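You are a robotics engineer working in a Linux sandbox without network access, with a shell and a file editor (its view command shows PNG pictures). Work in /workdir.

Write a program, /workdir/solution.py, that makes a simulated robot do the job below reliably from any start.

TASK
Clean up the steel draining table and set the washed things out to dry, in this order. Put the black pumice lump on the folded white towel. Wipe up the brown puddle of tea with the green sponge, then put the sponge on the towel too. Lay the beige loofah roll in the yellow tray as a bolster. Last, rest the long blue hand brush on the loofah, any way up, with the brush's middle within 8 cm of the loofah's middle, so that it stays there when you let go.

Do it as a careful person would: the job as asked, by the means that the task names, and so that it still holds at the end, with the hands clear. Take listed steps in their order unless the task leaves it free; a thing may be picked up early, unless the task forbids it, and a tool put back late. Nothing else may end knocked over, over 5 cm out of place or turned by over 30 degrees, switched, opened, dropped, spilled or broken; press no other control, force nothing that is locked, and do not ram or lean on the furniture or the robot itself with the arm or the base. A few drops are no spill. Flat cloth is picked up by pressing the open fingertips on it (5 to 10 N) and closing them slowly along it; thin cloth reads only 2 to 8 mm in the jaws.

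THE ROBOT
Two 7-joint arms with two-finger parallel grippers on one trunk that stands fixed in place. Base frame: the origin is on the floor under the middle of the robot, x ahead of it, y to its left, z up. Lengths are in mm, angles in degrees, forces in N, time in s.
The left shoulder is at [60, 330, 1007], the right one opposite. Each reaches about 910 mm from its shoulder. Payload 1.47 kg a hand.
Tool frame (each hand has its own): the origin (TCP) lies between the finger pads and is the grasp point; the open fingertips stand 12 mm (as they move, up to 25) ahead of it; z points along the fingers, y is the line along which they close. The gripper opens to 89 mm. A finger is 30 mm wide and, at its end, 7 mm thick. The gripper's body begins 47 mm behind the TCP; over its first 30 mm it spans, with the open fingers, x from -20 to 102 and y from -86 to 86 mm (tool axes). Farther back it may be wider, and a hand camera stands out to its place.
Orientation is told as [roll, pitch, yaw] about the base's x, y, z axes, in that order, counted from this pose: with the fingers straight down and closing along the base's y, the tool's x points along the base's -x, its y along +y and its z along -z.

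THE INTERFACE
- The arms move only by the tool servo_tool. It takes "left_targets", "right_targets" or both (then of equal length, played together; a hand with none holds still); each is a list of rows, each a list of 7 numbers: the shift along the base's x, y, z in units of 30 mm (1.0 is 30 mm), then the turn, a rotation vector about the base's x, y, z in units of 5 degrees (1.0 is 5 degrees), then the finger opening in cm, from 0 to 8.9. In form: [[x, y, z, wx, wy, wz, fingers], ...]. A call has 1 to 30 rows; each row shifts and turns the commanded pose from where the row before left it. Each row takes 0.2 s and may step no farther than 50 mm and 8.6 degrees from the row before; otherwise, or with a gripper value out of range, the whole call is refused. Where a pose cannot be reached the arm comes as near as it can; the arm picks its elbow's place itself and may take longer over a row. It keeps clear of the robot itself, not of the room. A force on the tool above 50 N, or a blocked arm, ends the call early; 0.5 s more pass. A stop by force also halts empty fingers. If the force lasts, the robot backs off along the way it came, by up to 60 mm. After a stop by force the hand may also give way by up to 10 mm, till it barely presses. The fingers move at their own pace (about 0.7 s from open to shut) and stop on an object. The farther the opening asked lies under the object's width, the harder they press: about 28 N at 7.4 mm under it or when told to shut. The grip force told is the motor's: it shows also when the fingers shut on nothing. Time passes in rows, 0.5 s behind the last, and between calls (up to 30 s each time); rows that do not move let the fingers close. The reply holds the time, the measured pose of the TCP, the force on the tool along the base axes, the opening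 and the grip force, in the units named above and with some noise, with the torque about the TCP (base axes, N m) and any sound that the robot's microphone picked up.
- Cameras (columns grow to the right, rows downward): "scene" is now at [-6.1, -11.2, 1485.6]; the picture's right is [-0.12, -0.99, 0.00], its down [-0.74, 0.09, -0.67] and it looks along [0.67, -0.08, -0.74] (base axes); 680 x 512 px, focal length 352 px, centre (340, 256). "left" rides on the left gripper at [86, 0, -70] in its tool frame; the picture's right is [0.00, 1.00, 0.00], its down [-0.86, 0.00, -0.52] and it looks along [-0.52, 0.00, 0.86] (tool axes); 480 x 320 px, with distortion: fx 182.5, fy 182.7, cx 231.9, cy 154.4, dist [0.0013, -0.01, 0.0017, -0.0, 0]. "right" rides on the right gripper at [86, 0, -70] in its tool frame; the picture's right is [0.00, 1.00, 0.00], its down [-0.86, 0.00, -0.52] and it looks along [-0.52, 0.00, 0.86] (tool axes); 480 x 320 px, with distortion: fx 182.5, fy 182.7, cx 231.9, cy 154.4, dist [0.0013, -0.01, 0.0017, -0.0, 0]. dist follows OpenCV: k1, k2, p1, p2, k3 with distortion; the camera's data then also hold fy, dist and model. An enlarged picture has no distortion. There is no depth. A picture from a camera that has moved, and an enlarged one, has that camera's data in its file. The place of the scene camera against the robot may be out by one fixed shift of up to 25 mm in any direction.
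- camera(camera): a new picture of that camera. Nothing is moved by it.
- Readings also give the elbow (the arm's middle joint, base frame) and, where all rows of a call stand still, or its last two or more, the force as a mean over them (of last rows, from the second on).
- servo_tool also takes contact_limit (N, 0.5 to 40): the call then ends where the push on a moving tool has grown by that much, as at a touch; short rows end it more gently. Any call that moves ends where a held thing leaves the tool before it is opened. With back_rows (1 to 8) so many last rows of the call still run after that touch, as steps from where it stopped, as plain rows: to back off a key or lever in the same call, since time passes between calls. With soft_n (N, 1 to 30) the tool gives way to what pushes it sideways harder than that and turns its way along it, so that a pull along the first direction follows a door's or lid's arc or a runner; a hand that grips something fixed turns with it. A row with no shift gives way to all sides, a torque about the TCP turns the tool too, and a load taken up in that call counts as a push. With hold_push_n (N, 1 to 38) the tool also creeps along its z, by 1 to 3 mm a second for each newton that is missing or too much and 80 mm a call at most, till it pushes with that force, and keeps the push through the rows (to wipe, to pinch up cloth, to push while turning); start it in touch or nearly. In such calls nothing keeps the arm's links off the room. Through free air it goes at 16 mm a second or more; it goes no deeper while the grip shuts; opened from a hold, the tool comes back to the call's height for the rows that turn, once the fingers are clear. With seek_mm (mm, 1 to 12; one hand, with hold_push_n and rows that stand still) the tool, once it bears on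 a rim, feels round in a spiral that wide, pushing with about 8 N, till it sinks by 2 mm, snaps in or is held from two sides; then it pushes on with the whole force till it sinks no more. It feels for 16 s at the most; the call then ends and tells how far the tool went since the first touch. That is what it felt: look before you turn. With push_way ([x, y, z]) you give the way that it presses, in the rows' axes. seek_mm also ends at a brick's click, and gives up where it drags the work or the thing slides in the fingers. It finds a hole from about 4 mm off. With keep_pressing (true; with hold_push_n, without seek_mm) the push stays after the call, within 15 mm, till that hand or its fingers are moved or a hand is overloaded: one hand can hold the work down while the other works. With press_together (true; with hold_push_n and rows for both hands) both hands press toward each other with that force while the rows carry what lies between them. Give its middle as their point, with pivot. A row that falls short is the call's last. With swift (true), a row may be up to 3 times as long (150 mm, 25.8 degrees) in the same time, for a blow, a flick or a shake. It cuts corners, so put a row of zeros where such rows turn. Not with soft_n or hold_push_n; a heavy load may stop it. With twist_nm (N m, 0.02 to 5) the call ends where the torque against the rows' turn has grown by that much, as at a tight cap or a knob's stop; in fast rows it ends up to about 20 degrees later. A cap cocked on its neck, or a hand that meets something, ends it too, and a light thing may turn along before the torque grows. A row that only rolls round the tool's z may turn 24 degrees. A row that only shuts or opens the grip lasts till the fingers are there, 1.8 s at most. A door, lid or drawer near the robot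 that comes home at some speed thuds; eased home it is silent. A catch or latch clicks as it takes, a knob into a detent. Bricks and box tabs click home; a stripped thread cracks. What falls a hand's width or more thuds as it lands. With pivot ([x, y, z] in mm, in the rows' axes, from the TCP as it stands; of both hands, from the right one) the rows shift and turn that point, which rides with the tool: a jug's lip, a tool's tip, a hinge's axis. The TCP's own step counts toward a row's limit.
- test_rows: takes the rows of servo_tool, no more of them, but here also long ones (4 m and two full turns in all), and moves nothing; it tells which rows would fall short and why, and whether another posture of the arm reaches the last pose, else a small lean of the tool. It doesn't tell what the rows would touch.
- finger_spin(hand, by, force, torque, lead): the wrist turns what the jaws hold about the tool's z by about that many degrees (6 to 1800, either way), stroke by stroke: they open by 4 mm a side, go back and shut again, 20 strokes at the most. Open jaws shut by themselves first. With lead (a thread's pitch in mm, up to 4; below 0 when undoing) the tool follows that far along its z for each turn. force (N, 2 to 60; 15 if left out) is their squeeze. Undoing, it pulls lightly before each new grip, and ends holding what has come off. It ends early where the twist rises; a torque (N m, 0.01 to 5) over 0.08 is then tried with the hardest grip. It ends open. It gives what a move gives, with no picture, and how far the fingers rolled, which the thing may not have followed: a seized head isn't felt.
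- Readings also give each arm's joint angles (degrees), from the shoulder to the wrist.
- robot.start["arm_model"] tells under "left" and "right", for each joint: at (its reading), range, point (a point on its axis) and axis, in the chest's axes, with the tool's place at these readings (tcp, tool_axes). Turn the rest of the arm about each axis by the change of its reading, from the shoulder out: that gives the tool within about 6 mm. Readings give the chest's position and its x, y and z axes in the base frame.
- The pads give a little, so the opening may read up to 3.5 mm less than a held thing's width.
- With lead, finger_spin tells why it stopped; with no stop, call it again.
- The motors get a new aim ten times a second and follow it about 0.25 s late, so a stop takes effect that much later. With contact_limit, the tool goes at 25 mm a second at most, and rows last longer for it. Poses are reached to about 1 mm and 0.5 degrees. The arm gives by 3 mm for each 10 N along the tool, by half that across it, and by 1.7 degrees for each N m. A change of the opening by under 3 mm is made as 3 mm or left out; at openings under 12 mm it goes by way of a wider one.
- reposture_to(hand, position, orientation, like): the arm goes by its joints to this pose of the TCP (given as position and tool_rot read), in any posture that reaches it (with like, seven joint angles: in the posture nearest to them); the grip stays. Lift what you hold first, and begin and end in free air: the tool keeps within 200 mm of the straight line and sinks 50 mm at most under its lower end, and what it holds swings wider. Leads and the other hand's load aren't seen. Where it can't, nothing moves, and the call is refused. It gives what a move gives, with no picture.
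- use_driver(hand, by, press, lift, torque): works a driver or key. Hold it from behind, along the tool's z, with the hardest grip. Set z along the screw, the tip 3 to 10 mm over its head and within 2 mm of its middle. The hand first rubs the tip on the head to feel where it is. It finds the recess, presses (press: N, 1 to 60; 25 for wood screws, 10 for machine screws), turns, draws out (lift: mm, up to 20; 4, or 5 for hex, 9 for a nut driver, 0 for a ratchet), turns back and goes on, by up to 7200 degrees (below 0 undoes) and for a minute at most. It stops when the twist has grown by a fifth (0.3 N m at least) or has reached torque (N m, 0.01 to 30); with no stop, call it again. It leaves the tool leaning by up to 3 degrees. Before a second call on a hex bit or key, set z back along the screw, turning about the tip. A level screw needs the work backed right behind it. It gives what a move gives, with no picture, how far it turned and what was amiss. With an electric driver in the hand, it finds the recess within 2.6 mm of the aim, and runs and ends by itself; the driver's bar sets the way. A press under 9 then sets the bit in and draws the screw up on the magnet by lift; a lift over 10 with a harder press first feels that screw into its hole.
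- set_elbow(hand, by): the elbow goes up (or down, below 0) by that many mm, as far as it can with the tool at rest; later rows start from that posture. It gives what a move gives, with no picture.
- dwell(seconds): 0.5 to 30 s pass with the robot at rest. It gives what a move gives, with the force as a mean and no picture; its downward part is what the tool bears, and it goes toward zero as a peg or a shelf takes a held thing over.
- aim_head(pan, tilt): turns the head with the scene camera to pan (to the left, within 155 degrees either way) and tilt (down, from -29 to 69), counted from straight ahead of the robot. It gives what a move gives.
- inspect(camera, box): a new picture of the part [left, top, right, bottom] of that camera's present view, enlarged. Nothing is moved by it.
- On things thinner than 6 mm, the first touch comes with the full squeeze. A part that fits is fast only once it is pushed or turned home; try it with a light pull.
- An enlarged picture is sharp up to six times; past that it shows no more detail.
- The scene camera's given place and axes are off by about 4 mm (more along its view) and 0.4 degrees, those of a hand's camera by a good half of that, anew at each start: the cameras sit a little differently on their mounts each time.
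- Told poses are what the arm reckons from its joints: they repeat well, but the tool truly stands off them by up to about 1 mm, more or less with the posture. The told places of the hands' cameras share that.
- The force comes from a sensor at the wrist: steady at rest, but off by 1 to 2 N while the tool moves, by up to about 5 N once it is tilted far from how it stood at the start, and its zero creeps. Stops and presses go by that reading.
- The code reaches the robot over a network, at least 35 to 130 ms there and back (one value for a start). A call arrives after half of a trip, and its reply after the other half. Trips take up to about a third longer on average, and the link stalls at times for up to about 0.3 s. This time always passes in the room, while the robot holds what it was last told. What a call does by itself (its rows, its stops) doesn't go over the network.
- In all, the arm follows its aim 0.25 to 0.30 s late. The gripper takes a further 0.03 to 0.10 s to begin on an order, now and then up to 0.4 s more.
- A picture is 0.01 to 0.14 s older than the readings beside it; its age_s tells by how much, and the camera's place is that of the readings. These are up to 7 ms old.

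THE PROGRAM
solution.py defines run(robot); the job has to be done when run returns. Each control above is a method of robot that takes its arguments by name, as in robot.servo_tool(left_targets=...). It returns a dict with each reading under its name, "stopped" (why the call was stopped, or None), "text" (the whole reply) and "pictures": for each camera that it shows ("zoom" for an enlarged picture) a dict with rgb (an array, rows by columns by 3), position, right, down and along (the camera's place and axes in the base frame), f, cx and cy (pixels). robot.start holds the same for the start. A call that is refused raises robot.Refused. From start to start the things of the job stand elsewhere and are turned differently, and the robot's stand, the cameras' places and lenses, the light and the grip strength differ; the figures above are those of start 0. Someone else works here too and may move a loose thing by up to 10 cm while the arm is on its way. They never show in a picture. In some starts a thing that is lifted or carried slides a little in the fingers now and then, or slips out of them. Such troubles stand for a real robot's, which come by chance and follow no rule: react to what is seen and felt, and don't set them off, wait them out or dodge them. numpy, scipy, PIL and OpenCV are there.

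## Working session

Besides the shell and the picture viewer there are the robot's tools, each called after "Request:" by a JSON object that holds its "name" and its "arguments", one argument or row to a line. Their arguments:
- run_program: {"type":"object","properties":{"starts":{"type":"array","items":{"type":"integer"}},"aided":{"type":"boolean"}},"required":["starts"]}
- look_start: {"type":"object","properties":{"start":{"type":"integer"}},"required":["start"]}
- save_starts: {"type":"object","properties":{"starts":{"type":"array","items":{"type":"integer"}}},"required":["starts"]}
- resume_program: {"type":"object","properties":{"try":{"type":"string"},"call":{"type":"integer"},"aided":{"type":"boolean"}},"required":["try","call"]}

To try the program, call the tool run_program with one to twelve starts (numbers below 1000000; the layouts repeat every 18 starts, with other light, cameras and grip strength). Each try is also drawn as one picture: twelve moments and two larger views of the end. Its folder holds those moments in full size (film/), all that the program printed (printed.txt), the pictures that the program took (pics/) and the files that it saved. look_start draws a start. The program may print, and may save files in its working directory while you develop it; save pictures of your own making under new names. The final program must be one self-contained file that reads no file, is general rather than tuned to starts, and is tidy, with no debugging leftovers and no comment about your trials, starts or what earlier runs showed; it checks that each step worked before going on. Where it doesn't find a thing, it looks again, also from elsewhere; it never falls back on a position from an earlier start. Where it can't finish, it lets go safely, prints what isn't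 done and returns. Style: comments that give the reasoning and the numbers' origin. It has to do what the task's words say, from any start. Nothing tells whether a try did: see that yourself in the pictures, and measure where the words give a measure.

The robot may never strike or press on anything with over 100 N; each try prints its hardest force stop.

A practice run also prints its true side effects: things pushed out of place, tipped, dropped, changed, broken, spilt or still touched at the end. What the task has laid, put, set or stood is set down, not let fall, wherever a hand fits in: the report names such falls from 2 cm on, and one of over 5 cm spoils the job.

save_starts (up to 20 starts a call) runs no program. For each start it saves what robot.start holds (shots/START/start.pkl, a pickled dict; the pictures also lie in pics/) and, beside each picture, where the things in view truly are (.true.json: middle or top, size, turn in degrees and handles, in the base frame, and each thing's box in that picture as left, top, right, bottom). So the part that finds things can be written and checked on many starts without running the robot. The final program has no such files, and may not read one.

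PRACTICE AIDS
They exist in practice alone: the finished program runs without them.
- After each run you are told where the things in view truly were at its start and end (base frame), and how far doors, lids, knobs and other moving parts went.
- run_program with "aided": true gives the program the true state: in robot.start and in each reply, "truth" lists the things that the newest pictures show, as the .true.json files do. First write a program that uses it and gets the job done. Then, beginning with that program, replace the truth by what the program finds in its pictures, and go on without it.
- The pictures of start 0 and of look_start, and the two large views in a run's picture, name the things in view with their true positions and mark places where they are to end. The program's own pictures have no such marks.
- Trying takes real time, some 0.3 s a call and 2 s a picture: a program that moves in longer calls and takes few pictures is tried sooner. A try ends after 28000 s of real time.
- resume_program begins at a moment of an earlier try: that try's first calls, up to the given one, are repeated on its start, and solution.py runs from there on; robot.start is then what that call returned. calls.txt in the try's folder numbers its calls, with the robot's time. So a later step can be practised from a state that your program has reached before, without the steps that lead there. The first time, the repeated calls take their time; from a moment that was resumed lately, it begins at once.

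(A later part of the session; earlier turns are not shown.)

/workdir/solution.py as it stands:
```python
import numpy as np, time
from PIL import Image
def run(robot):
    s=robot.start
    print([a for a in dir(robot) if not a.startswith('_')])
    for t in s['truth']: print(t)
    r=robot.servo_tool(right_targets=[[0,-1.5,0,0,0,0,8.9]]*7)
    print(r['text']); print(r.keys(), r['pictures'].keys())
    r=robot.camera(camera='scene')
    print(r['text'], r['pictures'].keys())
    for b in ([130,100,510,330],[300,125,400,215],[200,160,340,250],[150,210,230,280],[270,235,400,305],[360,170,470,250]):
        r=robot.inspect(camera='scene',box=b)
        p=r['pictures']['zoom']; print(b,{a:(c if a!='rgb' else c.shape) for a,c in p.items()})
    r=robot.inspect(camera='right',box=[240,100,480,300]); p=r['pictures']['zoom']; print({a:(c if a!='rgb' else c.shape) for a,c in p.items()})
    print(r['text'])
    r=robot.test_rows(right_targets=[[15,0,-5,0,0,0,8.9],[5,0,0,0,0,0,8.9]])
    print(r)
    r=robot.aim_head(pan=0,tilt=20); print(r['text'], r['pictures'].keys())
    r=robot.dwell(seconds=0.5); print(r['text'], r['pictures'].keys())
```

Request:
{"name": "run_program", "arguments": {
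  "starts": [0],
  "aided": true
}}

```text
start 0: the program ran to its end; ended at 6 s after 12 calls; force stops 0; side effects: none; picture: runs/002_start0/film.png
truly, at the start (base frame, mm): pumice lump middle [646.0, 326.0, 874.0], turned 147.0 degrees; folded hand towel middle [666.0, -302.0, 887.0], turned -88.0 degrees; sponge middle [500.0, -120.0, 876.0]; loofah middle [719.0, 180.0, 891.0], turned 180.0 degrees; pocket finds tray inside top [735.0, 31.0, 864.0], turned -20.0 degrees; hand brush middle [830.0, -120.0, 899.0], turned 180.0 degrees
truly, at the end (base frame, mm): pumice lump middle [646.0, 326.0, 874.0], turned 147.0 degrees; folded hand towel middle [666.0, -302.0, 887.0], turned -88.0 degrees; sponge middle [500.0, -120.0, 876.0]; loofah middle [719.0, 180.0, 891.0], turned 180.0 degrees; pocket finds tray inside top [735.0, 31.0, 864.0], turned -20.0 degrees; hand brush middle [830.0, -120.0, 899.0], turned 180.0 degrees
 and 0.0 degrees; no clear posture reaches the last pose from here)', 'truth': [{'name': 'pumice lump', 'centre': [646.0, 326.0, 874.0], 'size': [40.0, 40.0, 28.0], 'yaw': 147.0, 'tilt': 0, 'foot_top_z': [860.0, 888.0]}, {'name': 'folded hand towel', 'centre': [666.0, -302.0, 887.0], 'size': [238.0, 176.0, 55.0], 'yaw': -88.0, 'tilt': 0, 'foot_top_z': [850.0, 923.0]}, {'name': 'sponge', 'centre': [500.0, -120.0, 876.0], 'corners': [[514.0, -179.0, 874.0], [548.0, -84.0, 878.0], [486.0, -62.0, 878.0], [452.0, -156.0, 878.0]], 'top_z': 892.0}, {'name': 'loofah', 'centre': [719.0, 180.0, 891.0], 'size': [151.0, 61.0, 61.0], 'yaw': 180.0, 'tilt': 0, 'foot_top_z': [860.0, 921.0]}, {'name': 'pocket finds tray inside', 'top': [735.0, 31.0, 864.0], 'size': [176.0, 116.0], 'yaw': -20.0}, {'name': 'hand brush',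 'centre': [830.0, -120.0, 899.0], 'size': [284.0, 36.0, 78.0], 'yaw': 180.0, 'tilt': 0, 'foot_top_z': [860.0, 938.0], 'handles': [[914.0, -120.0, 923.0]]}], 'pictures': {}}
time_s: 4.8
left_position: [356.2, 599.8, 1126.5]
left_tool_rot: [0.0, 0.0, 0.0]
left_wrist_force: [0.0, -0.1, 0.1]
left_moment: [0.01, 0.0, 0.0]
left_opening: 88.8
left_grasp_force: 0.1
left_joint angles: [-38.6, -14.0, -3.1, 105.3, -0.7, 88.6, 138.3]
left_elbow: [43.1, 320.0, 1304.0]
right_position: [348.5, -494.1, 1109.1]
right_tool_rot: [0.0, 0.0, 0.0]
right_wrist_force: [0.3, -0.1, 0.1]
right_moment: [0.01, 0.03, 0.01]
right_opening: 88.8
right_grasp_force: 0.0
right_joint angles: [56.4, -57.9, -45.2, 115.8, -39.2, 107.8, -165.7]
right_elbow: [-34.9, -540.9, 1194.2]
chest position: [-0.0, 0.1, 1007.0]
chest axes: [[1.0, 0.0, 0.0], [0.0, 1.0, 0.0], [0.0, 0.0, 1.0]]
head pan, tilt: [0.0, 19.9] dict_keys([])
time_s: 5.9
left_position: [356.2, 599.7, 1126.4]
left_tool_rot: [0.0, 0.0, 0.0]
left_wrist_force: [0.1, 0.0, 0.1]
left_mean force: [0.09, -0.04, 0.07]
left_moment: [0.0, 0.01, 0.0]
left_opening: 88.8
left_grasp_force: 0.0
left_joint angles: [-38.6, -14.0, -3.1, 105.3, -0.7, 88.6, 138.3]
left_elbow: [43.1, 320.0, 1304.0]
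right_position: [348.5, -493.1, 1108.9]
right_tool_rot: [0.0, 0.0, 0.0]
right_wrist_force: [0.1, -0.1, -0.1]
right_mean force: [0.12, -0.27, -0.17]
right_moment: [0.01, 0.0, 0.0]
right_opening: 88.8
right_grasp_force: 0.0
right_joint angles: [56.4, -57.9, -45.1, 115.9, -39.1, 107.8, -165.6]
right_elbow: [-34.9, -540.9, 1194.2]
chest position: [-0.0, 0.1, 1007.0]
chest axes: [[1.0, 0.0, 0.0], [0.0, 1.0, 0.0], [0.0, 0.0, 1.0]]
head pan, tilt: [0.0, 19.9] dict_keys([])
```

```bash
cd /workdir; ls runs/002_start0 runs/002_start0/*/; cat runs/002_start0/printed.txt | cut -c1-700 | grep -v -E "^(left|right|chest|head)" | head -60; cat runs/002_start0/calls.txt
```

```text
runs/002_start0:
calls.txt
film
film.png
pics
printed.txt
solution.py

runs/002_start0/film/:
00_0s.png
01_0s.png
02_0s.png
03_3s.png
04_3s.png
05_3s.png
06_3s.png
07_3s.png
08_3s.png
09_6s.png
10_6s.png
11_6s.png

runs/002_start0/pics/:
000_left.json
000_left.png
000_right.json
000_right.png
000_scene.json
000_scene.png
002_scene.json
002_scene.png
003_zoom.json
003_zoom.png
004_zoom.json
004_zoom.png
005_zoom.json
005_zoom.png
006_zoom.json
006_zoom.png
007_zoom.json
007_zoom.png
008_zoom.json
008_zoom.png
009_zoom.json
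009_zoom.png
['Refused', 'start']
{'name': 'pumice lump', 'centre': [646.0, 326.0, 874.0], 'size': [40.0, 40.0, 28.0], 'yaw': 147.0, 'tilt': 0, 'foot_top_z': [860.0, 888.0]}
{'name': 'folded hand towel', 'centre': [666.0, -302.0, 887.0], 'size': [238.0, 176.0, 55.0], 'yaw': -88.0, 'tilt': 0, 'foot_top_z': [850.0, 923.0]}
{'name': 'sponge', 'centre': [500.0, -120.0, 876.0], 'corners': [[514.0, -179.0, 874.0], [548.0, -84.0, 878.0], [486.0, -62.0, 878.0], [452.0, -156.0, 878.0]], 'top_z': 892.0}
{'name': 'loofah', 'centre': [719.0, 180.0, 891.0], 'size': [151.0, 61.0, 61.0], 'yaw': 180.0, 'tilt': 0, 'foot_top_z': [860.0, 921.0]}
{'name': 'pocket finds tray inside', 'top': [735.0, 31.0, 864.0], 'size': [176.0, 116.0], 'yaw': -20.0}
{'name': 'hand brush', 'centre': [830.0, -120.0, 899.0], 'size': [284.0, 36.0, 78.0], 'yaw': 180.0, 'tilt': 0, 'foot_top_z': [860.0, 938.0], 'handles': [[914.0, -120.0, 923.0]]}
time_s: 2.8
dict_keys(['stopped', 'text', 'time_s', 'left_position', 'left_tool_rot', 'left_wrist_force', 'left_moment', 'left_opening', 'left_grasp_force', 'left_joint angles', 'left_elbow', 'right_position', 'right_tool_rot', 'right_wrist_force', 'right_moment', 'right_opening', 'right_grasp_force', 'right_joint angles', 'right_elbow', "right joints allow a turn about the tool's z of", 'chest position', 'chest axes', 'head pan, tilt', 'truth', 'pictures']) dict_keys([])
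taken dict_keys(['scene'])
[130, 100, 510, 330] {'position': array([  -6.2,  -11.2, 1485.6]), 'right': array([-0.1164, -0.9932,  0.    ]), 'down': array([-0.7365,  0.0863, -0.6709]), 'along': array([ 0.6663, -0.0781, -0.7415]), 'f': 630.1, 'cx': 375.8, 'cy': 329.4, 'age_s': 0.094, 'rgb': (512, 680, 3)}
[300, 125, 400, 215] {'position': array([  -6.1,  -11.2, 1485.6]), 'right': array([-0.1164, -0.9932,  0.    ]), 'down': array([-0.7365,  0.0863, -0.6709]), 'along': array([ 0.6663, -0.0781, -0.7416]), 'f': 2003.2, 'cx': 283.1, 'cy': 745.2, 'age_s': 0.098, 'rgb': (512, 680, 3)}
[200, 160, 340, 250] {'position': array([  -6.1,  -11.2, 1485.6]), 'right': array([-0.1164, -0.9932,  0.    ]), 'down': array([-0.7365,  0.0863, -0.6709]), 'along': array([ 0.6663, -0.0781, -0.7416]), 'f': 1710.3, 'cx': 680.0, 'cy': 503.7, 'age_s': 0.101, 'rgb': (512, 680, 3)}
[150, 210, 230, 280] {'position': array([  -6.1,  -11.2, 1485.6]), 'right': array([-0.1164, -0.9932,  0.    ]), 'down': array([-0.7365,  0.0863, -0.6709]), 'along': array([ 0.6663, -0.0781, -0.7416]), 'f': 2575.5, 'cx': 1437.1, 'cy': 336.5, 'age_s': 0.105, 'rgb': (512, 680, 3)}
[270, 235, 400, 305] {'position': array([  -6.1,  -11.2, 1485.6]), 'right': array([-0.1164, -0.9932,  0.    ]), 'down': array([-0.7365,  0.0863, -0.6709]), 'along': array([ 0.6663, -0.0781, -0.7416]), 'f': 1841.9, 'cx': 366.2, 'cy': 182.8, 'age_s': 0.109, 'rgb': (512, 680, 3)}
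[360, 170, 470, 250] {'position': array([  -6.1,  -11.2, 1485.6]), 'right': array([-0.1164, -0.9932,  0.    ]), 'down': array([-0.7365,  0.0863, -0.6709]), 'along': array([ 0.6663, -0.0781, -0.7416]), 'f': 2176.8, 'cx': -123.6, 'cy': 540.4, 'age_s': 0.112, 'rgb': (512, 680, 3)}
{'position': array([ 262.5, -493.6, 1179.5]), 'right': array([-1.8e-03,  1.0e+00,  6.0e-04]), 'down': array([0.8558, 0.0012, 0.5173]), 'along': array([ 0.5173,  0.0014, -0.8558]), 'f': 272.6, 'cx': 67.3, 'cy': 85.7, 'age_s': 0.122, 'rgb': (320, 480, 3)}
1.49 times; it has an f, cx and cy of its own
{'stopped': None, 'text': 'right hand would fall short: row 1, 2 (row 1: joint 7 at its end (1 is at the shoulder); short by 90.0 mm and 0.0 degrees; no clear posture reaches the last pose from here)', 'right hand would fall short': 'row 1, 2 (row 1: joint 7 at its end (1 is at the shoulder); short by 90.0 mm and 0.0 degrees; no clear posture reaches the last pose from here)', 'truth': [{'name': 'pumice lump', 'centre': [646.0, 326.0, 874.0], 'size': [40.0, 40.0, 28.0], 'yaw': 147.0, 'tilt': 0, 'foot_top_z': [860.0, 888.0]}, {'name': 'folded hand towel', 'centre': [666.0, -302.0, 887.0], 'size': [238.0, 176.0, 55.0], 'yaw': -88.0, 'tilt': 0, 'foot_top_z': [850.0, 923.0]}, {'name': 'sponge', 
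time_s: 4.8
time_s: 5.9
1 2.8 s servo_tool
2 2.9 s camera
3 3.0 s inspect
4 3.0 s inspect
5 3.1 s inspect
6 3.2 s inspect
7 3.2 s inspect
8 3.3 s inspect
9 3.4 s inspect
10 3.4 s test_rows
11 4.8 s aim_head
12 5.9 s dwell
```

```bash
cd /workdir; cat > mont.py <<'EOF'
import sys
from PIL import Image, ImageDraw
def mont(files,out,cols=3,w=None,label=True):
    ims=[Image.open(f).convert('RGB') for f in files]
    W=w or max(i.width for i in ims)
    ims=[i.resize((W,int(i.height*W/i.width)),Image.LANCZOS) if i.width!=W else i for i in ims]
    H=max(i.height for i in ims)
    rows=(len(ims)+cols-1)//cols
    M=Image.new('RGB',(W*cols,H*rows))
    for k,i in enumerate(ims):
        if label: ImageDraw.Draw(i).text((3,3),'/'.join(files[k].split('/')[-3:]).replace('/pics','').replace('.png',''),fill=(255,255,0))
        M.paste(i,((k%cols)*W,(k//cols)*H))
    M.save(out)
if __name__=='__main__':
    mont(sys.argv[4:],sys.argv[1],int(sys.argv[2]),int(sys.argv[3]) or None)
EOF
python3 mont.py v/a.png 3 0 runs/002_start0/pics/00[3-8]_zoom.png
```

```text
(no output)
```

View /workdir/v/a.png

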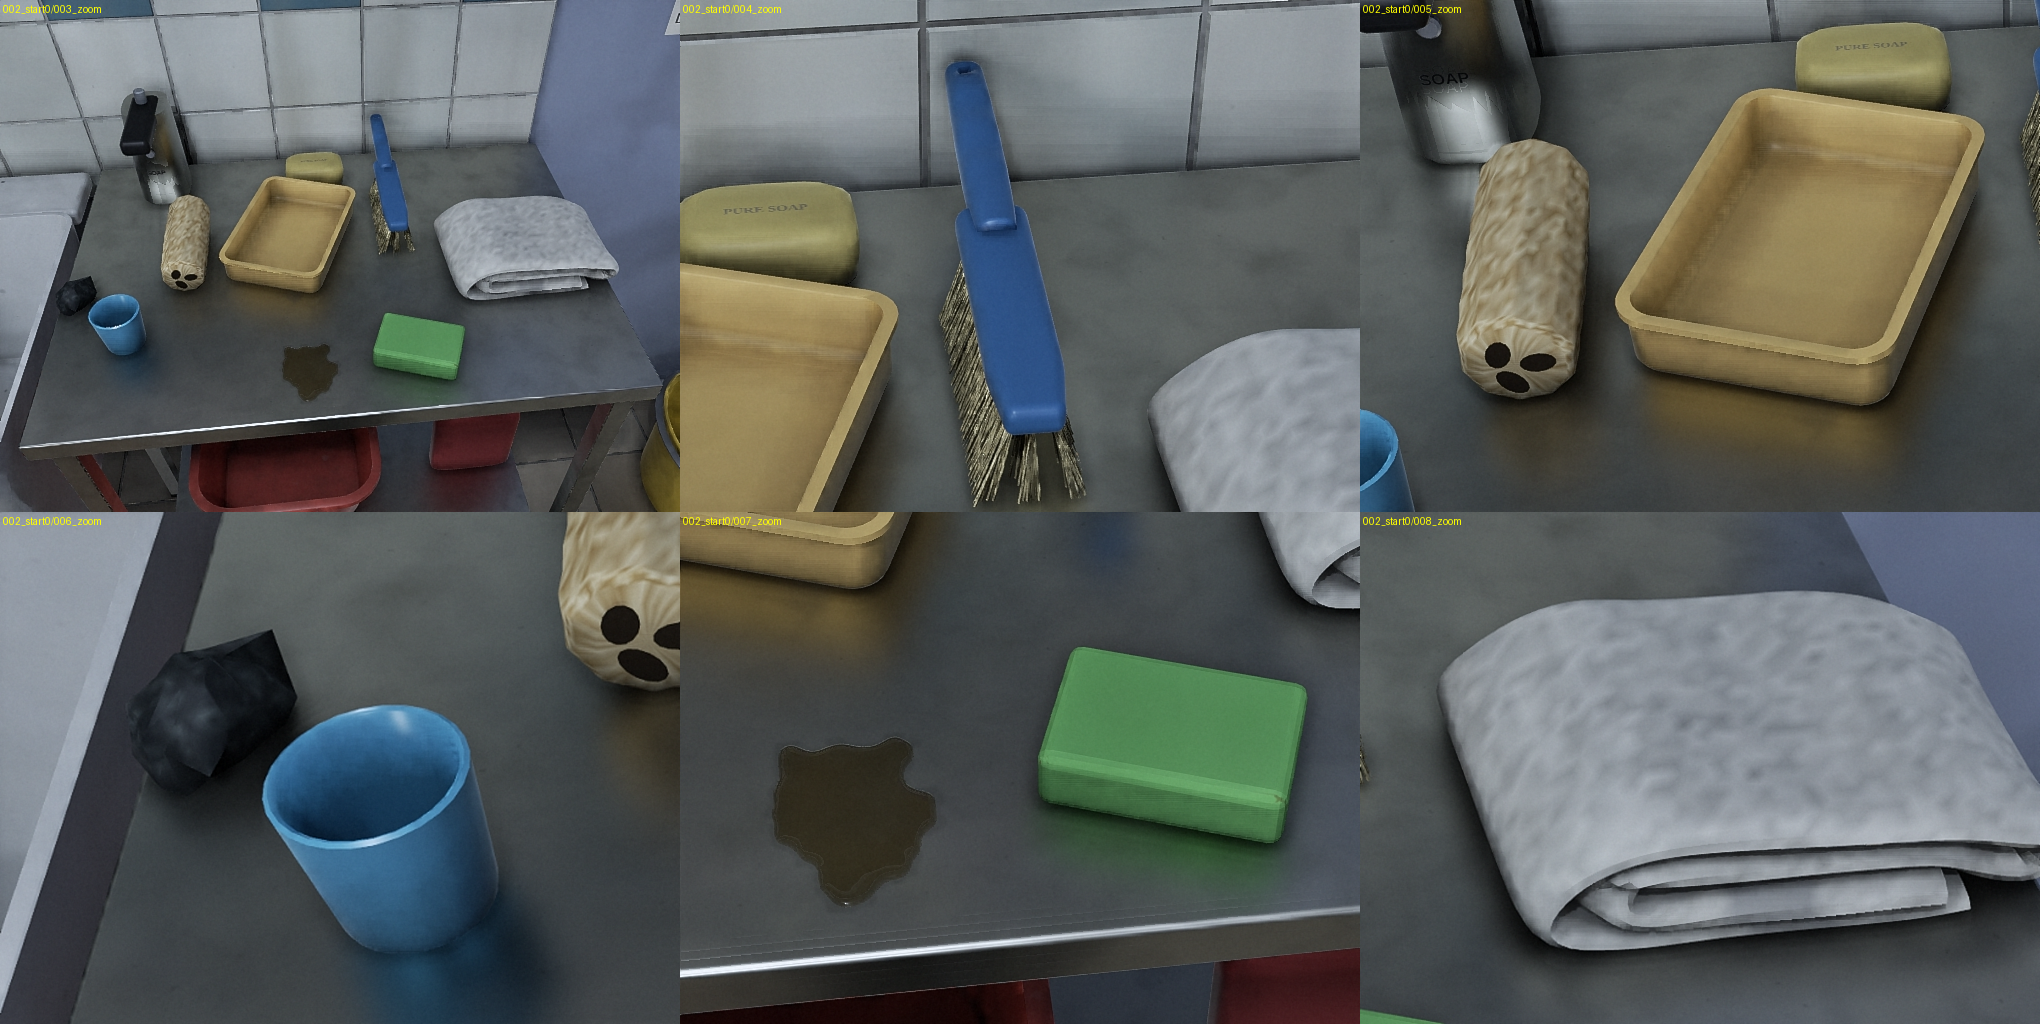

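View /workdir/runs/002_start0/film.png

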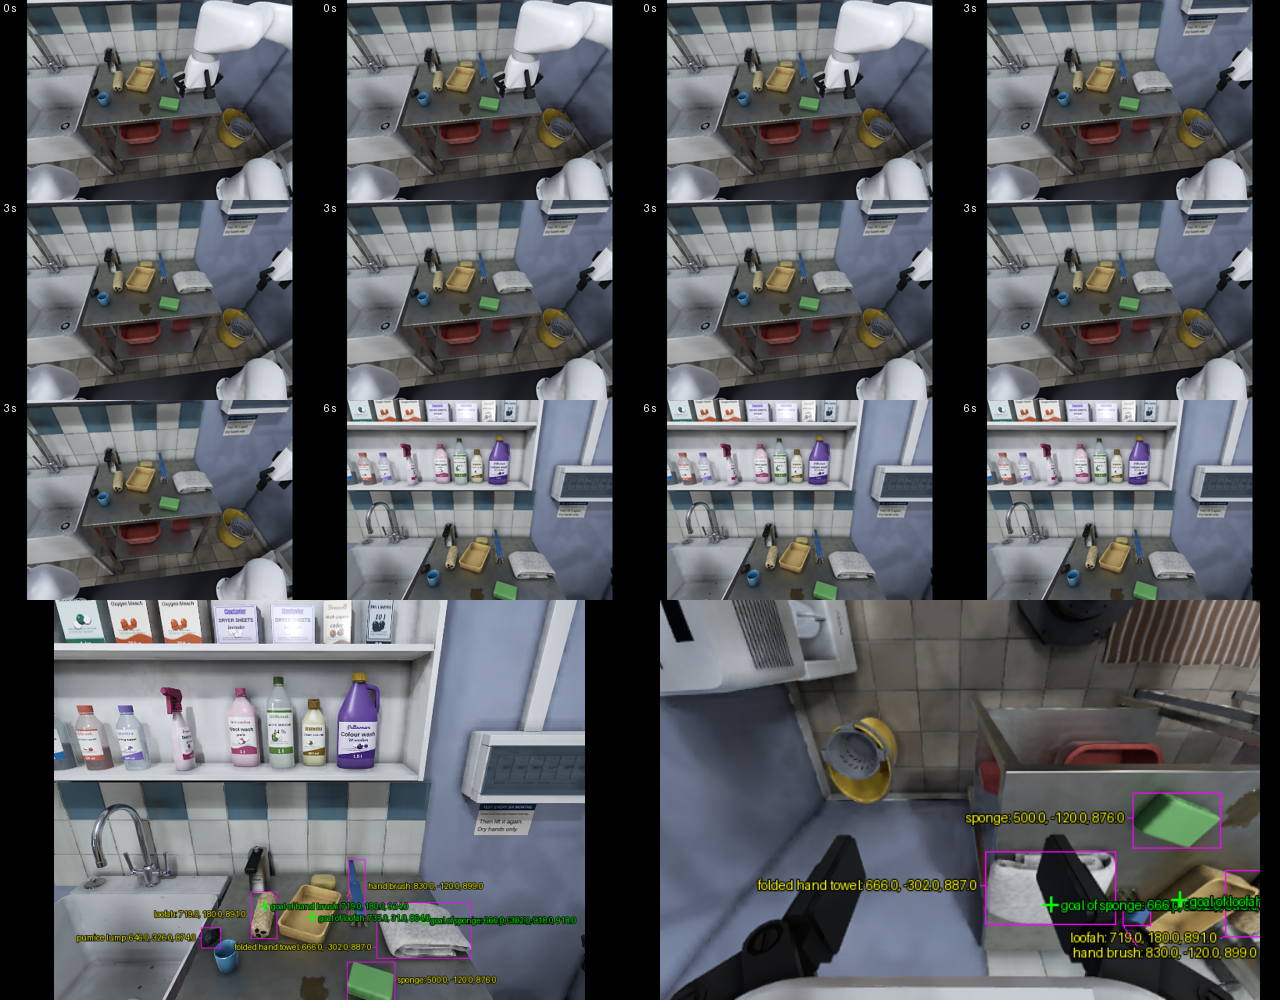

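```bash
cd /workdir; cat > util.py <<'EOF'
import json, numpy as np
from PIL import Image
def load(path):
    path=path.replace('.png','').replace('.json','')
    p=json.load(open(path+'.json'))
    for k in ('position','right','down','along','dist'):
        if k in p: p[k]=np.array(p[k],float)
    p['rgb']=np.array(Image.open(path+'.png').convert('RGB'))
    return p
def ray(p,u,v): return p['along']+p['right']*(u-p['cx'])/p['f']+p['down']*(v-p['cy'])/p.get('fy',p['f'])
def hit(p,u,v,z=860,ax=2):
    d=ray(p,u,v); return p['position']+d*(z-p['position'][ax])/d[ax]
EOF
python3 -c "
from util import *
np.set_printoptions(precision=0,suppress=True)
p=load('runs/002_start0/pics/003_zoom')
for n,(u,v) in dict(fl=(20,447),fr=(662,385),bl=(100,168),br=(537,143),pud=(310,370)).items(): print(n,hit(p,u,v))
print('disp', hit(p,160,200), hit(p,130,150,1040))
p=load('shots/3/pics/000_scene')
for n,(u,v) in dict(fl=(205,343),fr=(503,360),br=(438,235)).items(): print(n,hit(p,u,v))
x=hit(p,438,235)[0]
for n,(u,v) in dict(tiletop=(350,125),shelfbot=(350,122),fuse=(540,60),fuseb=(520,125)).items(): print(n,[hit(p,u,v,xx,0) for xx in (x,x-100,x-200)])
p=load('shots/7/pics/000_scene')
for n,(u,v) in dict(fl=(228,328),fr=(497,367)).items(): print(n,hit(p,u,v))
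"
python3 mont.py v/a.png 2 1000 shots/3/pics/000_scene.png shots/7/pics/000_scene.png shots/10/pics/000_left.png shots/10/pics/000_right.png
```

```text
fl [423. 349. 860.]
fr [ 422. -419.  860.]
bl [989. 356. 860.]
br [ 978. -423.  860.]
pud [497.  14. 860.]
disp [882. 242. 860.] [ 740.  219. 1040.]
fl [414. 389. 860.]
fr [ 417. -371.  860.]
br [ 961. -320.  860.]
tiletop [array([ 961.,   40., 1264.]), array([ 861.,   37., 1289.]), array([ 761.,   33., 1314.])]
shelfbot [array([ 961.,   40., 1273.]), array([ 861.,   37., 1297.]), array([ 761.,   33., 1321.])]
fuse [array([ 961., -467., 1436.]), array([ 861., -417., 1443.]), array([ 761., -368., 1450.])]
fuseb [array([ 961., -478., 1273.]), array([ 861., -427., 1297.]), array([ 761., -376., 1321.])]
fl [450. 445. 860.]
fr [ 459. -322.  860.]
```

View /workdir/v/a.png

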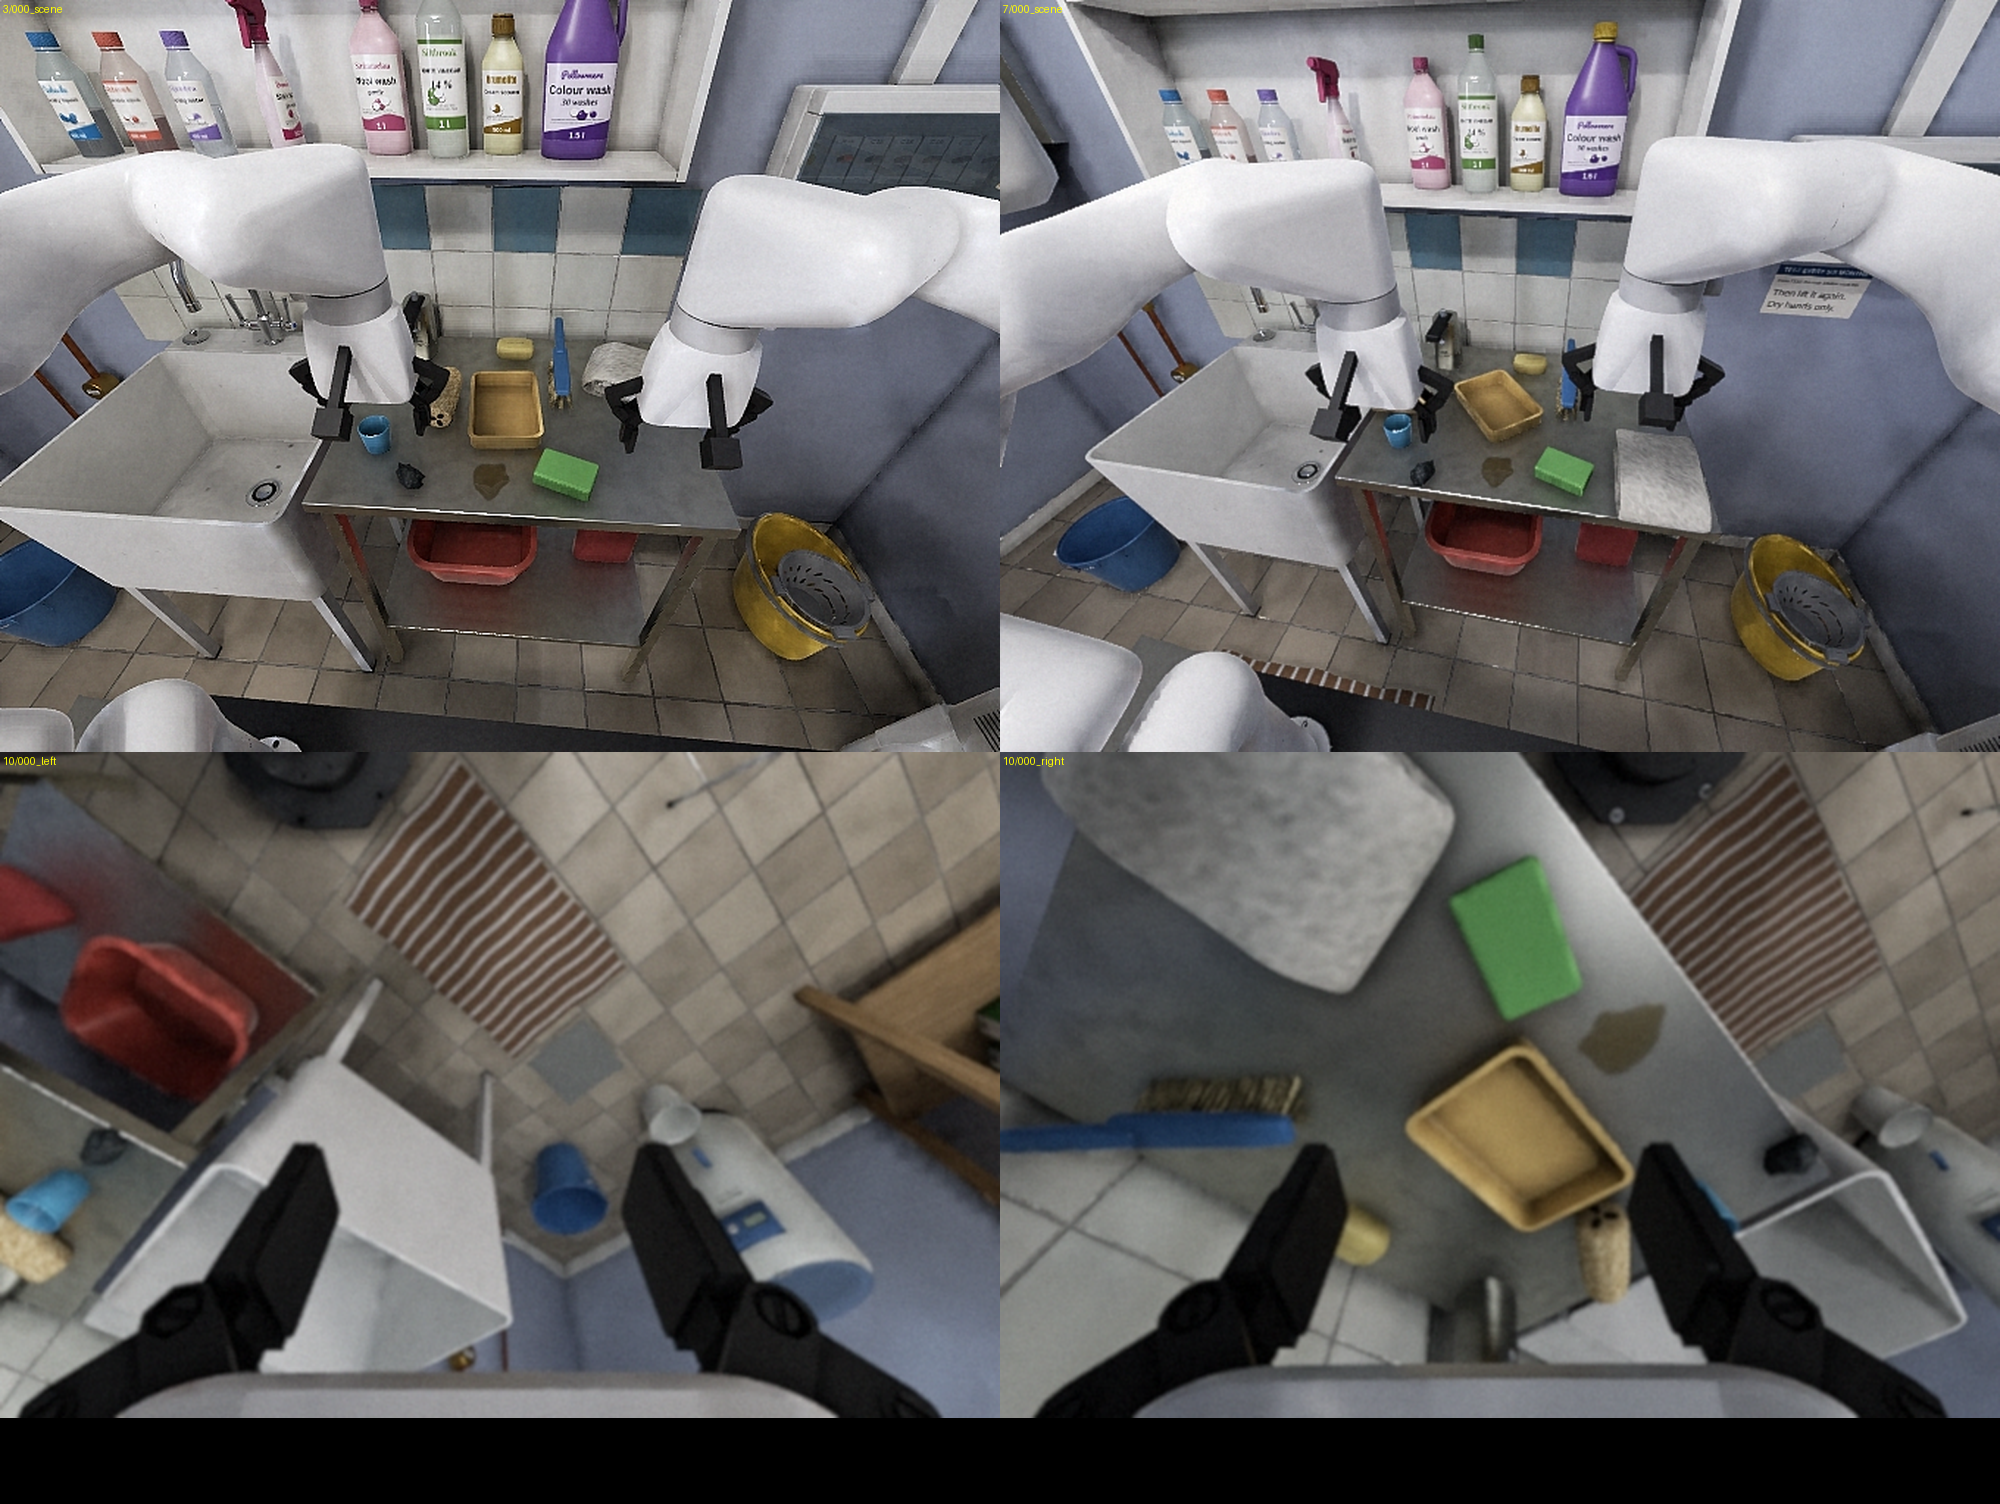

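```bash
cd /workdir; mkdir -p dev; cat > dev/lib0.py <<'EOF'
import numpy as np
import cv2
from scipy.spatial.transform import Rotation

UP = np.array([0.0, 0.0, 1.0])
DOWN = np.diag([-1.0, 1.0, -1.0])
SHOULDER = {"left": np.array([60.0, 330.0, 1007.0]), "right": np.array([60.0, -330.0, 1007.0])}

def wrap(a, period=360.0):
    return (a + period / 2) % period - period / 2

def frame(position=(0, 0, 0), yaw=0.0, pitch=0.0, roll=0.0):
    T = np.eye(4)
    T[:3, :3] = Rotation.from_euler("xyz", [roll, pitch, yaw], degrees=True).as_matrix()
    T[:3, 3] = position
    return T
FLIP = frame(pitch=180)
def shifted(T, d):
    T = T.copy(); T[:3, 3] += d; return T

def lean_spin(T):
    z = T[:3, 2]
    axis = np.cross(-UP, z)
    lean = axis / max(np.linalg.norm(axis), 1e-9) * np.arccos(np.clip(-z[2], -1, 1))
    upright = Rotation.from_rotvec(-lean).as_matrix() @ T[:3, :3] @ DOWN
    return lean, np.degrees(np.arctan2(upright[1, 0], upright[0, 0]))

def stretch_twist(hand, T):
    v = T[:3, :3].T @ (T[:3, 3] - 247 * T[:3, 2] - SHOULDER[hand])
    return np.hypot(v[2], np.hypot(v[0], v[1]) - 76), np.degrees(np.arctan2(v[1], v[0]))

class Bot:
    def __init__(self, robot):
        self.robot = robot; self.state = robot.start
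        self.opening = {"left": 89.0, "right": 89.0}
    def pose(self, hand):
        r, p, y = self.state[hand + "_tool_rot"]
        return frame(self.state[hand + "_position"], y, p, r) @ FLIP
    def path(self, hand, goal, step=35.0, turn=7.0):
        start = self.pose(hand)
        (l0, s0), (l1, s1) = lean_spin(start), lean_spin(goal)
        t0, t1 = stretch_twist(hand, start)[1], stretch_twist(hand, goal)[1]
        q7 = self.state[hand + "_joint angles"][6] * (1 if hand == "left" else -1)
        t0 = q7 + wrap(t0 - q7)
        want = t1 - t0
        ds = want + wrap(s1 - s0 - want)
        dp = goal[:3, 3] - start[:3, 3]
        n = int(np.ceil(max(np.linalg.norm(dp) / step, (abs(ds) + np.degrees(np.linalg.norm(l1 - l0))) / turn, 0.5)))
        w = np.ones(n)
        if n > 1: w = np.r_[0.3, 0.7, np.ones(n - 1), 0.7, 0.3]
        poses = [start]
        for k in np.cumsum(w) / w.sum():
            T = frame(start[:3, 3] + k * dp, s0 + k * ds) @ FLIP
            T[:3, :3] = Rotation.from_rotvec(l0 + k * (l1 - l0)).as_matrix() @ T[:3, :3]
            poses.append(T)
        return poses
    def rows(self, hand, poses):
        return [[*map(float, (b[:3, 3] - a[:3, 3]) / 30), *map(float, Rotation.from_matrix(b[:3, :3] @ a[:3, :3].T).as_rotvec(degrees=True) / 5), self.opening[hand] / 10] for a, b in zip(poses, poses[1:])]
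    def play(self, hand, rows, **kw):
        for i in range(0, len(rows), 30):
            self.state = self.robot.servo_tool(**{hand + "_targets": rows[i:i + 30]}, **kw)
            if self.state["stopped"]:
                print('  STOP', self.state['stopped']); return self.state["stopped"]
    def move(self, hand, goal, step=35.0, turn=7.0, **kw):
        r = self.play(hand, self.rows(hand, self.path(hand, goal, step, turn)), **kw)
        T = self.pose(hand)
        print('move', hand, goal[:3,3].round(), 'err', (T[:3,3]-goal[:3,3]).round(1), np.degrees(Rotation.from_matrix(T[:3,:3]@goal[:3,:3].T).magnitude()).round(1), 'st', np.round(stretch_twist(hand, goal)), 'q', self.state[hand+'_joint angles'], 'F', self.state[hand+'_wrist_force'], 'open', self.state[hand+'_opening'], self.state[hand+'_grasp_force'])
        return r
    def grip(self, hand, mm, n=2):
        self.opening[hand] = mm
        self.play(hand, [[0, 0, 0, 0, 0, 0, mm / 10]] * n)
        print('grip', hand, mm, self.state[hand+'_opening'], self.state[hand+'_grasp_force'], self.state[hand+'_wrist_force'])
    def weigh(self, hand):
        self.state = self.robot.dwell(seconds=1.0)
        print('weigh', self.state[hand+'_mean force'], self.state[hand+'_moment'])
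def tool(p, heading, tilt=0.0):
    """camera toward heading; fingers lean toward heading by tilt"""
    return frame(p, heading + 180, tilt) @ FLIP
def truth(r, name):
    for t in r['truth']:
        if t['name'].startswith(name): return t
EOF
cat > dev/e1.py <<'EOF'
def run(robot):
    b=Bot(robot)
    b.move('left', tool((300,520,1130),38))
    b.move('right', tool((300,-520,1130),-38))
    robot.camera(camera='scene')
    r=robot.camera(camera='scene'); p=r['pictures']['scene']
    def box(c,h):
        d=np.array(c)-p['position']; z=d@p['along']; u=p['cx']+p['f']*(d@p['right'])/z; v=p['cy']+p['f']*(d@p['down'])/z
        w=p['f']*h/z
        return [int(u-w),int(v-w*.75),int(u+w),int(v+w*.75)]
    br=truth(r,'hand brush'); print(r['truth'])
    robot.inspect(camera='scene',box=box(br['centre'],170))
    robot.inspect(camera='scene',box=box((802,330,955),170))
    b.move('right', tool((650,-100,1080),10,20))
    robot.camera(camera='right'); robot.inspect(camera='right',box=[60,0,420,240])
    b.move('right', tool((780,-140,1020),20,35))
    robot.camera(camera='right'); robot.inspect(camera='right',box=[60,0,420,240])
    b.move('right', tool((500,-20,1050),0,0))
    b.move('left', tool((500,300,1050),-90,0))
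    robot.camera(camera='left'); robot.camera(camera='right'); robot.camera(camera='scene')
    print(b.state['text'])
    b.move('left', tool((660,300,1100),-10,30))
    robot.camera(camera='left')
EOF
cat dev/lib0.py dev/e1.py > solution.py
```

```text
(no output)
```

Request:
{"name": "run_program", "arguments": {
  "starts": [1],
  "aided": true
}}

```text
start 1: the program ran to its end; ended at 37 s after 21 calls; force stops 0; side effects: none; picture: runs/003_start1/film.png
truly, at the start (base frame, mm): pumice lump middle [438.0, 420.0, 874.0], turned -67.0 degrees; folded hand towel middle [570.0, -200.0, 887.0], turned 180.0 degrees; sponge middle [500.0, -20.0, 876.0]; loofah middle [638.0, 357.0, 891.0], turned 65.0 degrees; pocket finds tray inside top [689.0, 123.0, 864.0], turned -96.0 degrees; hand brush middle [852.0, -144.0, 899.0], turned -116.0 degrees; dosing cup middle [516.0, 350.0, 888.0], turned 180.0 degrees; pocket finds tray middle [689.0, 123.0, 880.0], turned -96.0 degrees; sensor soap dispenser power button middle [802.0, 330.0, 955.0], slid to -0.0 (shut 0.0, open 3.0)
truly, at the end (base frame, mm): pumice lump middle [438.0, 420.0, 874.0], turned -67.0 degrees; folded hand towel middle [570.0, -200.0, 887.0], turned 180.0 degrees; sponge middle [500.0, -20.0, 876.0]; loofah middle [638.0, 357.0, 891.0], turned 65.0 degrees; pocket finds tray inside top [689.0, 123.0, 864.0], turned -96.0 degrees; hand brush middle [852.0, -144.0, 899.0], turned -116.0 degrees; sensor soap dispenser pump rod middle [836.0, 330.0, 1026.0], slid to -0.0 (shut 0.0, open 13.0); sensor soap dispenser middle [811.0, 330.0, 938.0], turned -90.0 degrees; dosing cup middle [516.0, 350.0, 888.0], turned 180.0 degrees; pocket finds tray middle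 [689.0, 123.0, 880.0], turned -96.0 degrees; laundry soap middle [846.0, 90.0, 878.0], turned -90.0 degrees; wool wash bottle middle [930.0, 349.0, 1439.0], turned -96.0 degrees; white vinegar bottle middle [919.0, 229.0, 1454.0], turned -86.0 degrees; stain spray bottle middle [880.0, 530.0, 1419.0], turned 0.0 degrees
truly, parts that move: sensor soap dispenser power button slides from 0 (shut) to 3 (open) mm: -0 at the start, -0 to -0 on the way, -0 at the end; sensor soap dispenser pump rod slides from 0 (shut) to 13 (open) mm: -0 at the start, -0 to -0 on the way, -0 at the end
420.0, 874.0], 'size': [40.0, 40.0, 28.0], 'yaw': -67.0, 'tilt': 0, 'foot_top_z': [860.0, 888.0]}, {'name': 'folded hand towel', 'centre': [570.0, -200.0, 887.0], 'size': [238.0, 176.0, 55.0], 'yaw': 180.0, 'tilt': 0, 'foot_top_z': [850.0, 923.0]}, {'name': 'sponge', 'centre': [500.0, -20.0, 876.0], 'corners': [[514.0, -79.0, 874.0], [548.0, 16.0, 878.0], [486.0, 38.0, 878.0], [452.0, -56.0, 878.0]], 'top_z': 892.0}, {'name': 'loofah', 'centre': [638.0, 357.0, 891.0], 'size': [151.0, 61.0, 61.0], 'yaw': 65.0, 'tilt': 0, 'foot_top_z': [860.0, 921.0]}, {'name': 'pocket finds tray inside', 'top': [689.0, 123.0, 864.0], 'size': [176.0, 116.0], 'yaw': -96.0}, {'name': 'hand brush', 'centre': [852.0, -144.0, 899.0], 'size': [284.0, 36.0, 78.0], 'yaw': -116.0, 'tilt': 0, 'foot_top_z': [860.0, 938.0], 'handles': [[889.0, -68.0, 923.0]]}, {'name': 'dosing cup', 'centre': [516.0, 350.0, 888.0], 'size': [60.0, 57.0, 55.0], 'yaw': 180.0, 'tilt': 0, 'foot_top_z': [860.0, 915.0]}]
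move right [ 650. -100. 1080.] err [ -3.5 -10.7   1. ] 5.9 st [555. -12.] q [2.5, 15.4, 21.4, 86.1, -6.9, 61.0, 18.5] F [0.2, 0.2, -0.4] open 88.8 0.0
move right [ 780. -140. 1020.] err [ 0.2 -0.2 -0.3] 0.3 st [568.   6.] q [-1.0, 32.0, 19.9, 80.9, -11.5, 33.9, 0.7] F [0.6, 0.3, -0.6] open 88.8 0.1
move right [ 500.  -20. 1050.] err [-0.4 -0.4  0. ] 0.5 st [546. -35.] q [15.0, 12.4, 23.3, 89.0, -5.4, 79.4, 38.5] F [0.5, 0.4, -0.2] open 88.8 0.0
move left [ 500.  300. 1050.] err [ 1.5 -1.2 -0.5] 0.3 st [466. -86.] q [13.2, -7.4, -8.4, 111.4, -1.4, 75.9, -84.7] F [-0.3, -0.2, -0.2] open 88.8 0.0
time_s: 32.2
left_position: [501.5, 298.8, 1049.5]
left_tool_rot: [-0.1, -0.3, 90.1]
left_wrist_force: [-0.3, -0.2, -0.2]
left_moment: [0.02, -0.05, 0.0]
left_opening: 88.8
left_grasp_force: 0.0
left_joint angles: [13.2, -7.4, -8.4, 111.4, -1.4, 75.9, -84.7]
left_elbow: [74.9, 333.9, 1303.9]
right_position: [499.7, -20.4, 1049.8]
right_tool_rot: [0.2, 0.4, -179.7]
right_wrist_force: [0.2, 0.5, 0.0]
right_moment: [-0.07, 0.03, 0.0]
right_opening: 88.8
right_grasp_force: 0.0
right_joint angles: [15.0, 12.5, 23.3, 89.0, -5.3, 79.4, 38.5]
right_elbow: [160.9, -281.1, 1283.0]
left joints allow a turn about the tool's z of: [90.0, -260.0]
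chest position: [0.2, 0.0, 1007.1]
chest axes: [[1.0, 0.0, 0.0], [0.0, 1.0, 0.0], [0.0, 0.0, 1.0]]
head pan, tilt: [5.6, 44.7]
move left [ 660.  300. 1100.] err [-0.9  0.9  0.9] 0.4 st [493.  -8.] q [9.3, 1.6, -7.9, 104.8, 6.9, 43.9, -12.3] F [-0.4, -0.1, -0.6] open 88.8 0.1
```

```bash
cd /workdir; head -3 runs/003_start1/printed.txt | cut -c1-250; cat runs/003_start1/calls.txt | tr '\n' ';'; ls runs/003_start1/pics/*.png; cd runs/003_start1/pics; python3 ../../../mont.py /workdir/v/a.png 3 680 $(ls *.png | tail -n +5 | head -12)
```

```text
move left [ 300.  520. 1130.] err [ 0.5  1.7 -0.8] 0.3 st [436.  -0.] q [-20.7, -32.4, -11.8, 119.0, -6.5, 92.7, 6.8] F [-0.2, 0.0, -0.5] open 88.8 0.0
move right [ 300. -520. 1130.] err [ 5.2 11.5 -1.6] 5.8 st [436.   0.] q [-23.9, -33.8, -6.3, 121.0, -6.9, 91.3, 4.0] F [1.4, 24.7, -2.3] open 88.8 0.1
[{'name': 'pumice lump', 'centre': [438.0, 420.0, 874.0], 'size': [40.0, 40.0, 28.0], 'yaw': -67.0, 'tilt': 0, 'foot_top_z': [860.0, 888.0]}, {'name': 'folded hand towel', 'centre': [570.0, -200.0, 887.0], 'size': [238.0, 176.0, 55.0], 'yaw': 180.0, 
1 6.7 s servo_tool;2 8.3 s servo_tool;3 14.9 s servo_tool;4 16.6 s servo_tool;5 16.7 s camera;6 16.8 s camera;7 16.9 s inspect;8 17.0 s inspect;9 21.4 s servo_tool;10 21.6 s camera;11 21.6 s inspect;12 23.9 s servo_tool;13 24.0 s camera;14 24.1 s inspect;15 27.1 s servo_tool;16 32.2 s servo_tool;17 32.3 s camera;18 32.4 s camera;19 32.5 s camera;20 37.0 s servo_tool;21 37.1 s camera;runs/003_start1/pics/000_left.png
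runs/003_start1/pics/000_right.png
runs/003_start1/pics/000_scene.png
runs/003_start1/pics/007_scene.png
runs/003_start1/pics/008_scene.png
runs/003_start1/pics/009_zoom.png
runs/003_start1/pics/010_zoom.png
runs/003_start1/pics/012_right.png
runs/003_start1/pics/013_zoom.png
runs/003_start1/pics/016_right.png
runs/003_start1/pics/017_zoom.png
runs/003_start1/pics/021_left.png
runs/003_start1/pics/022_right.png
runs/003_start1/pics/023_scene.png
runs/003_start1/pics/025_left.png
```

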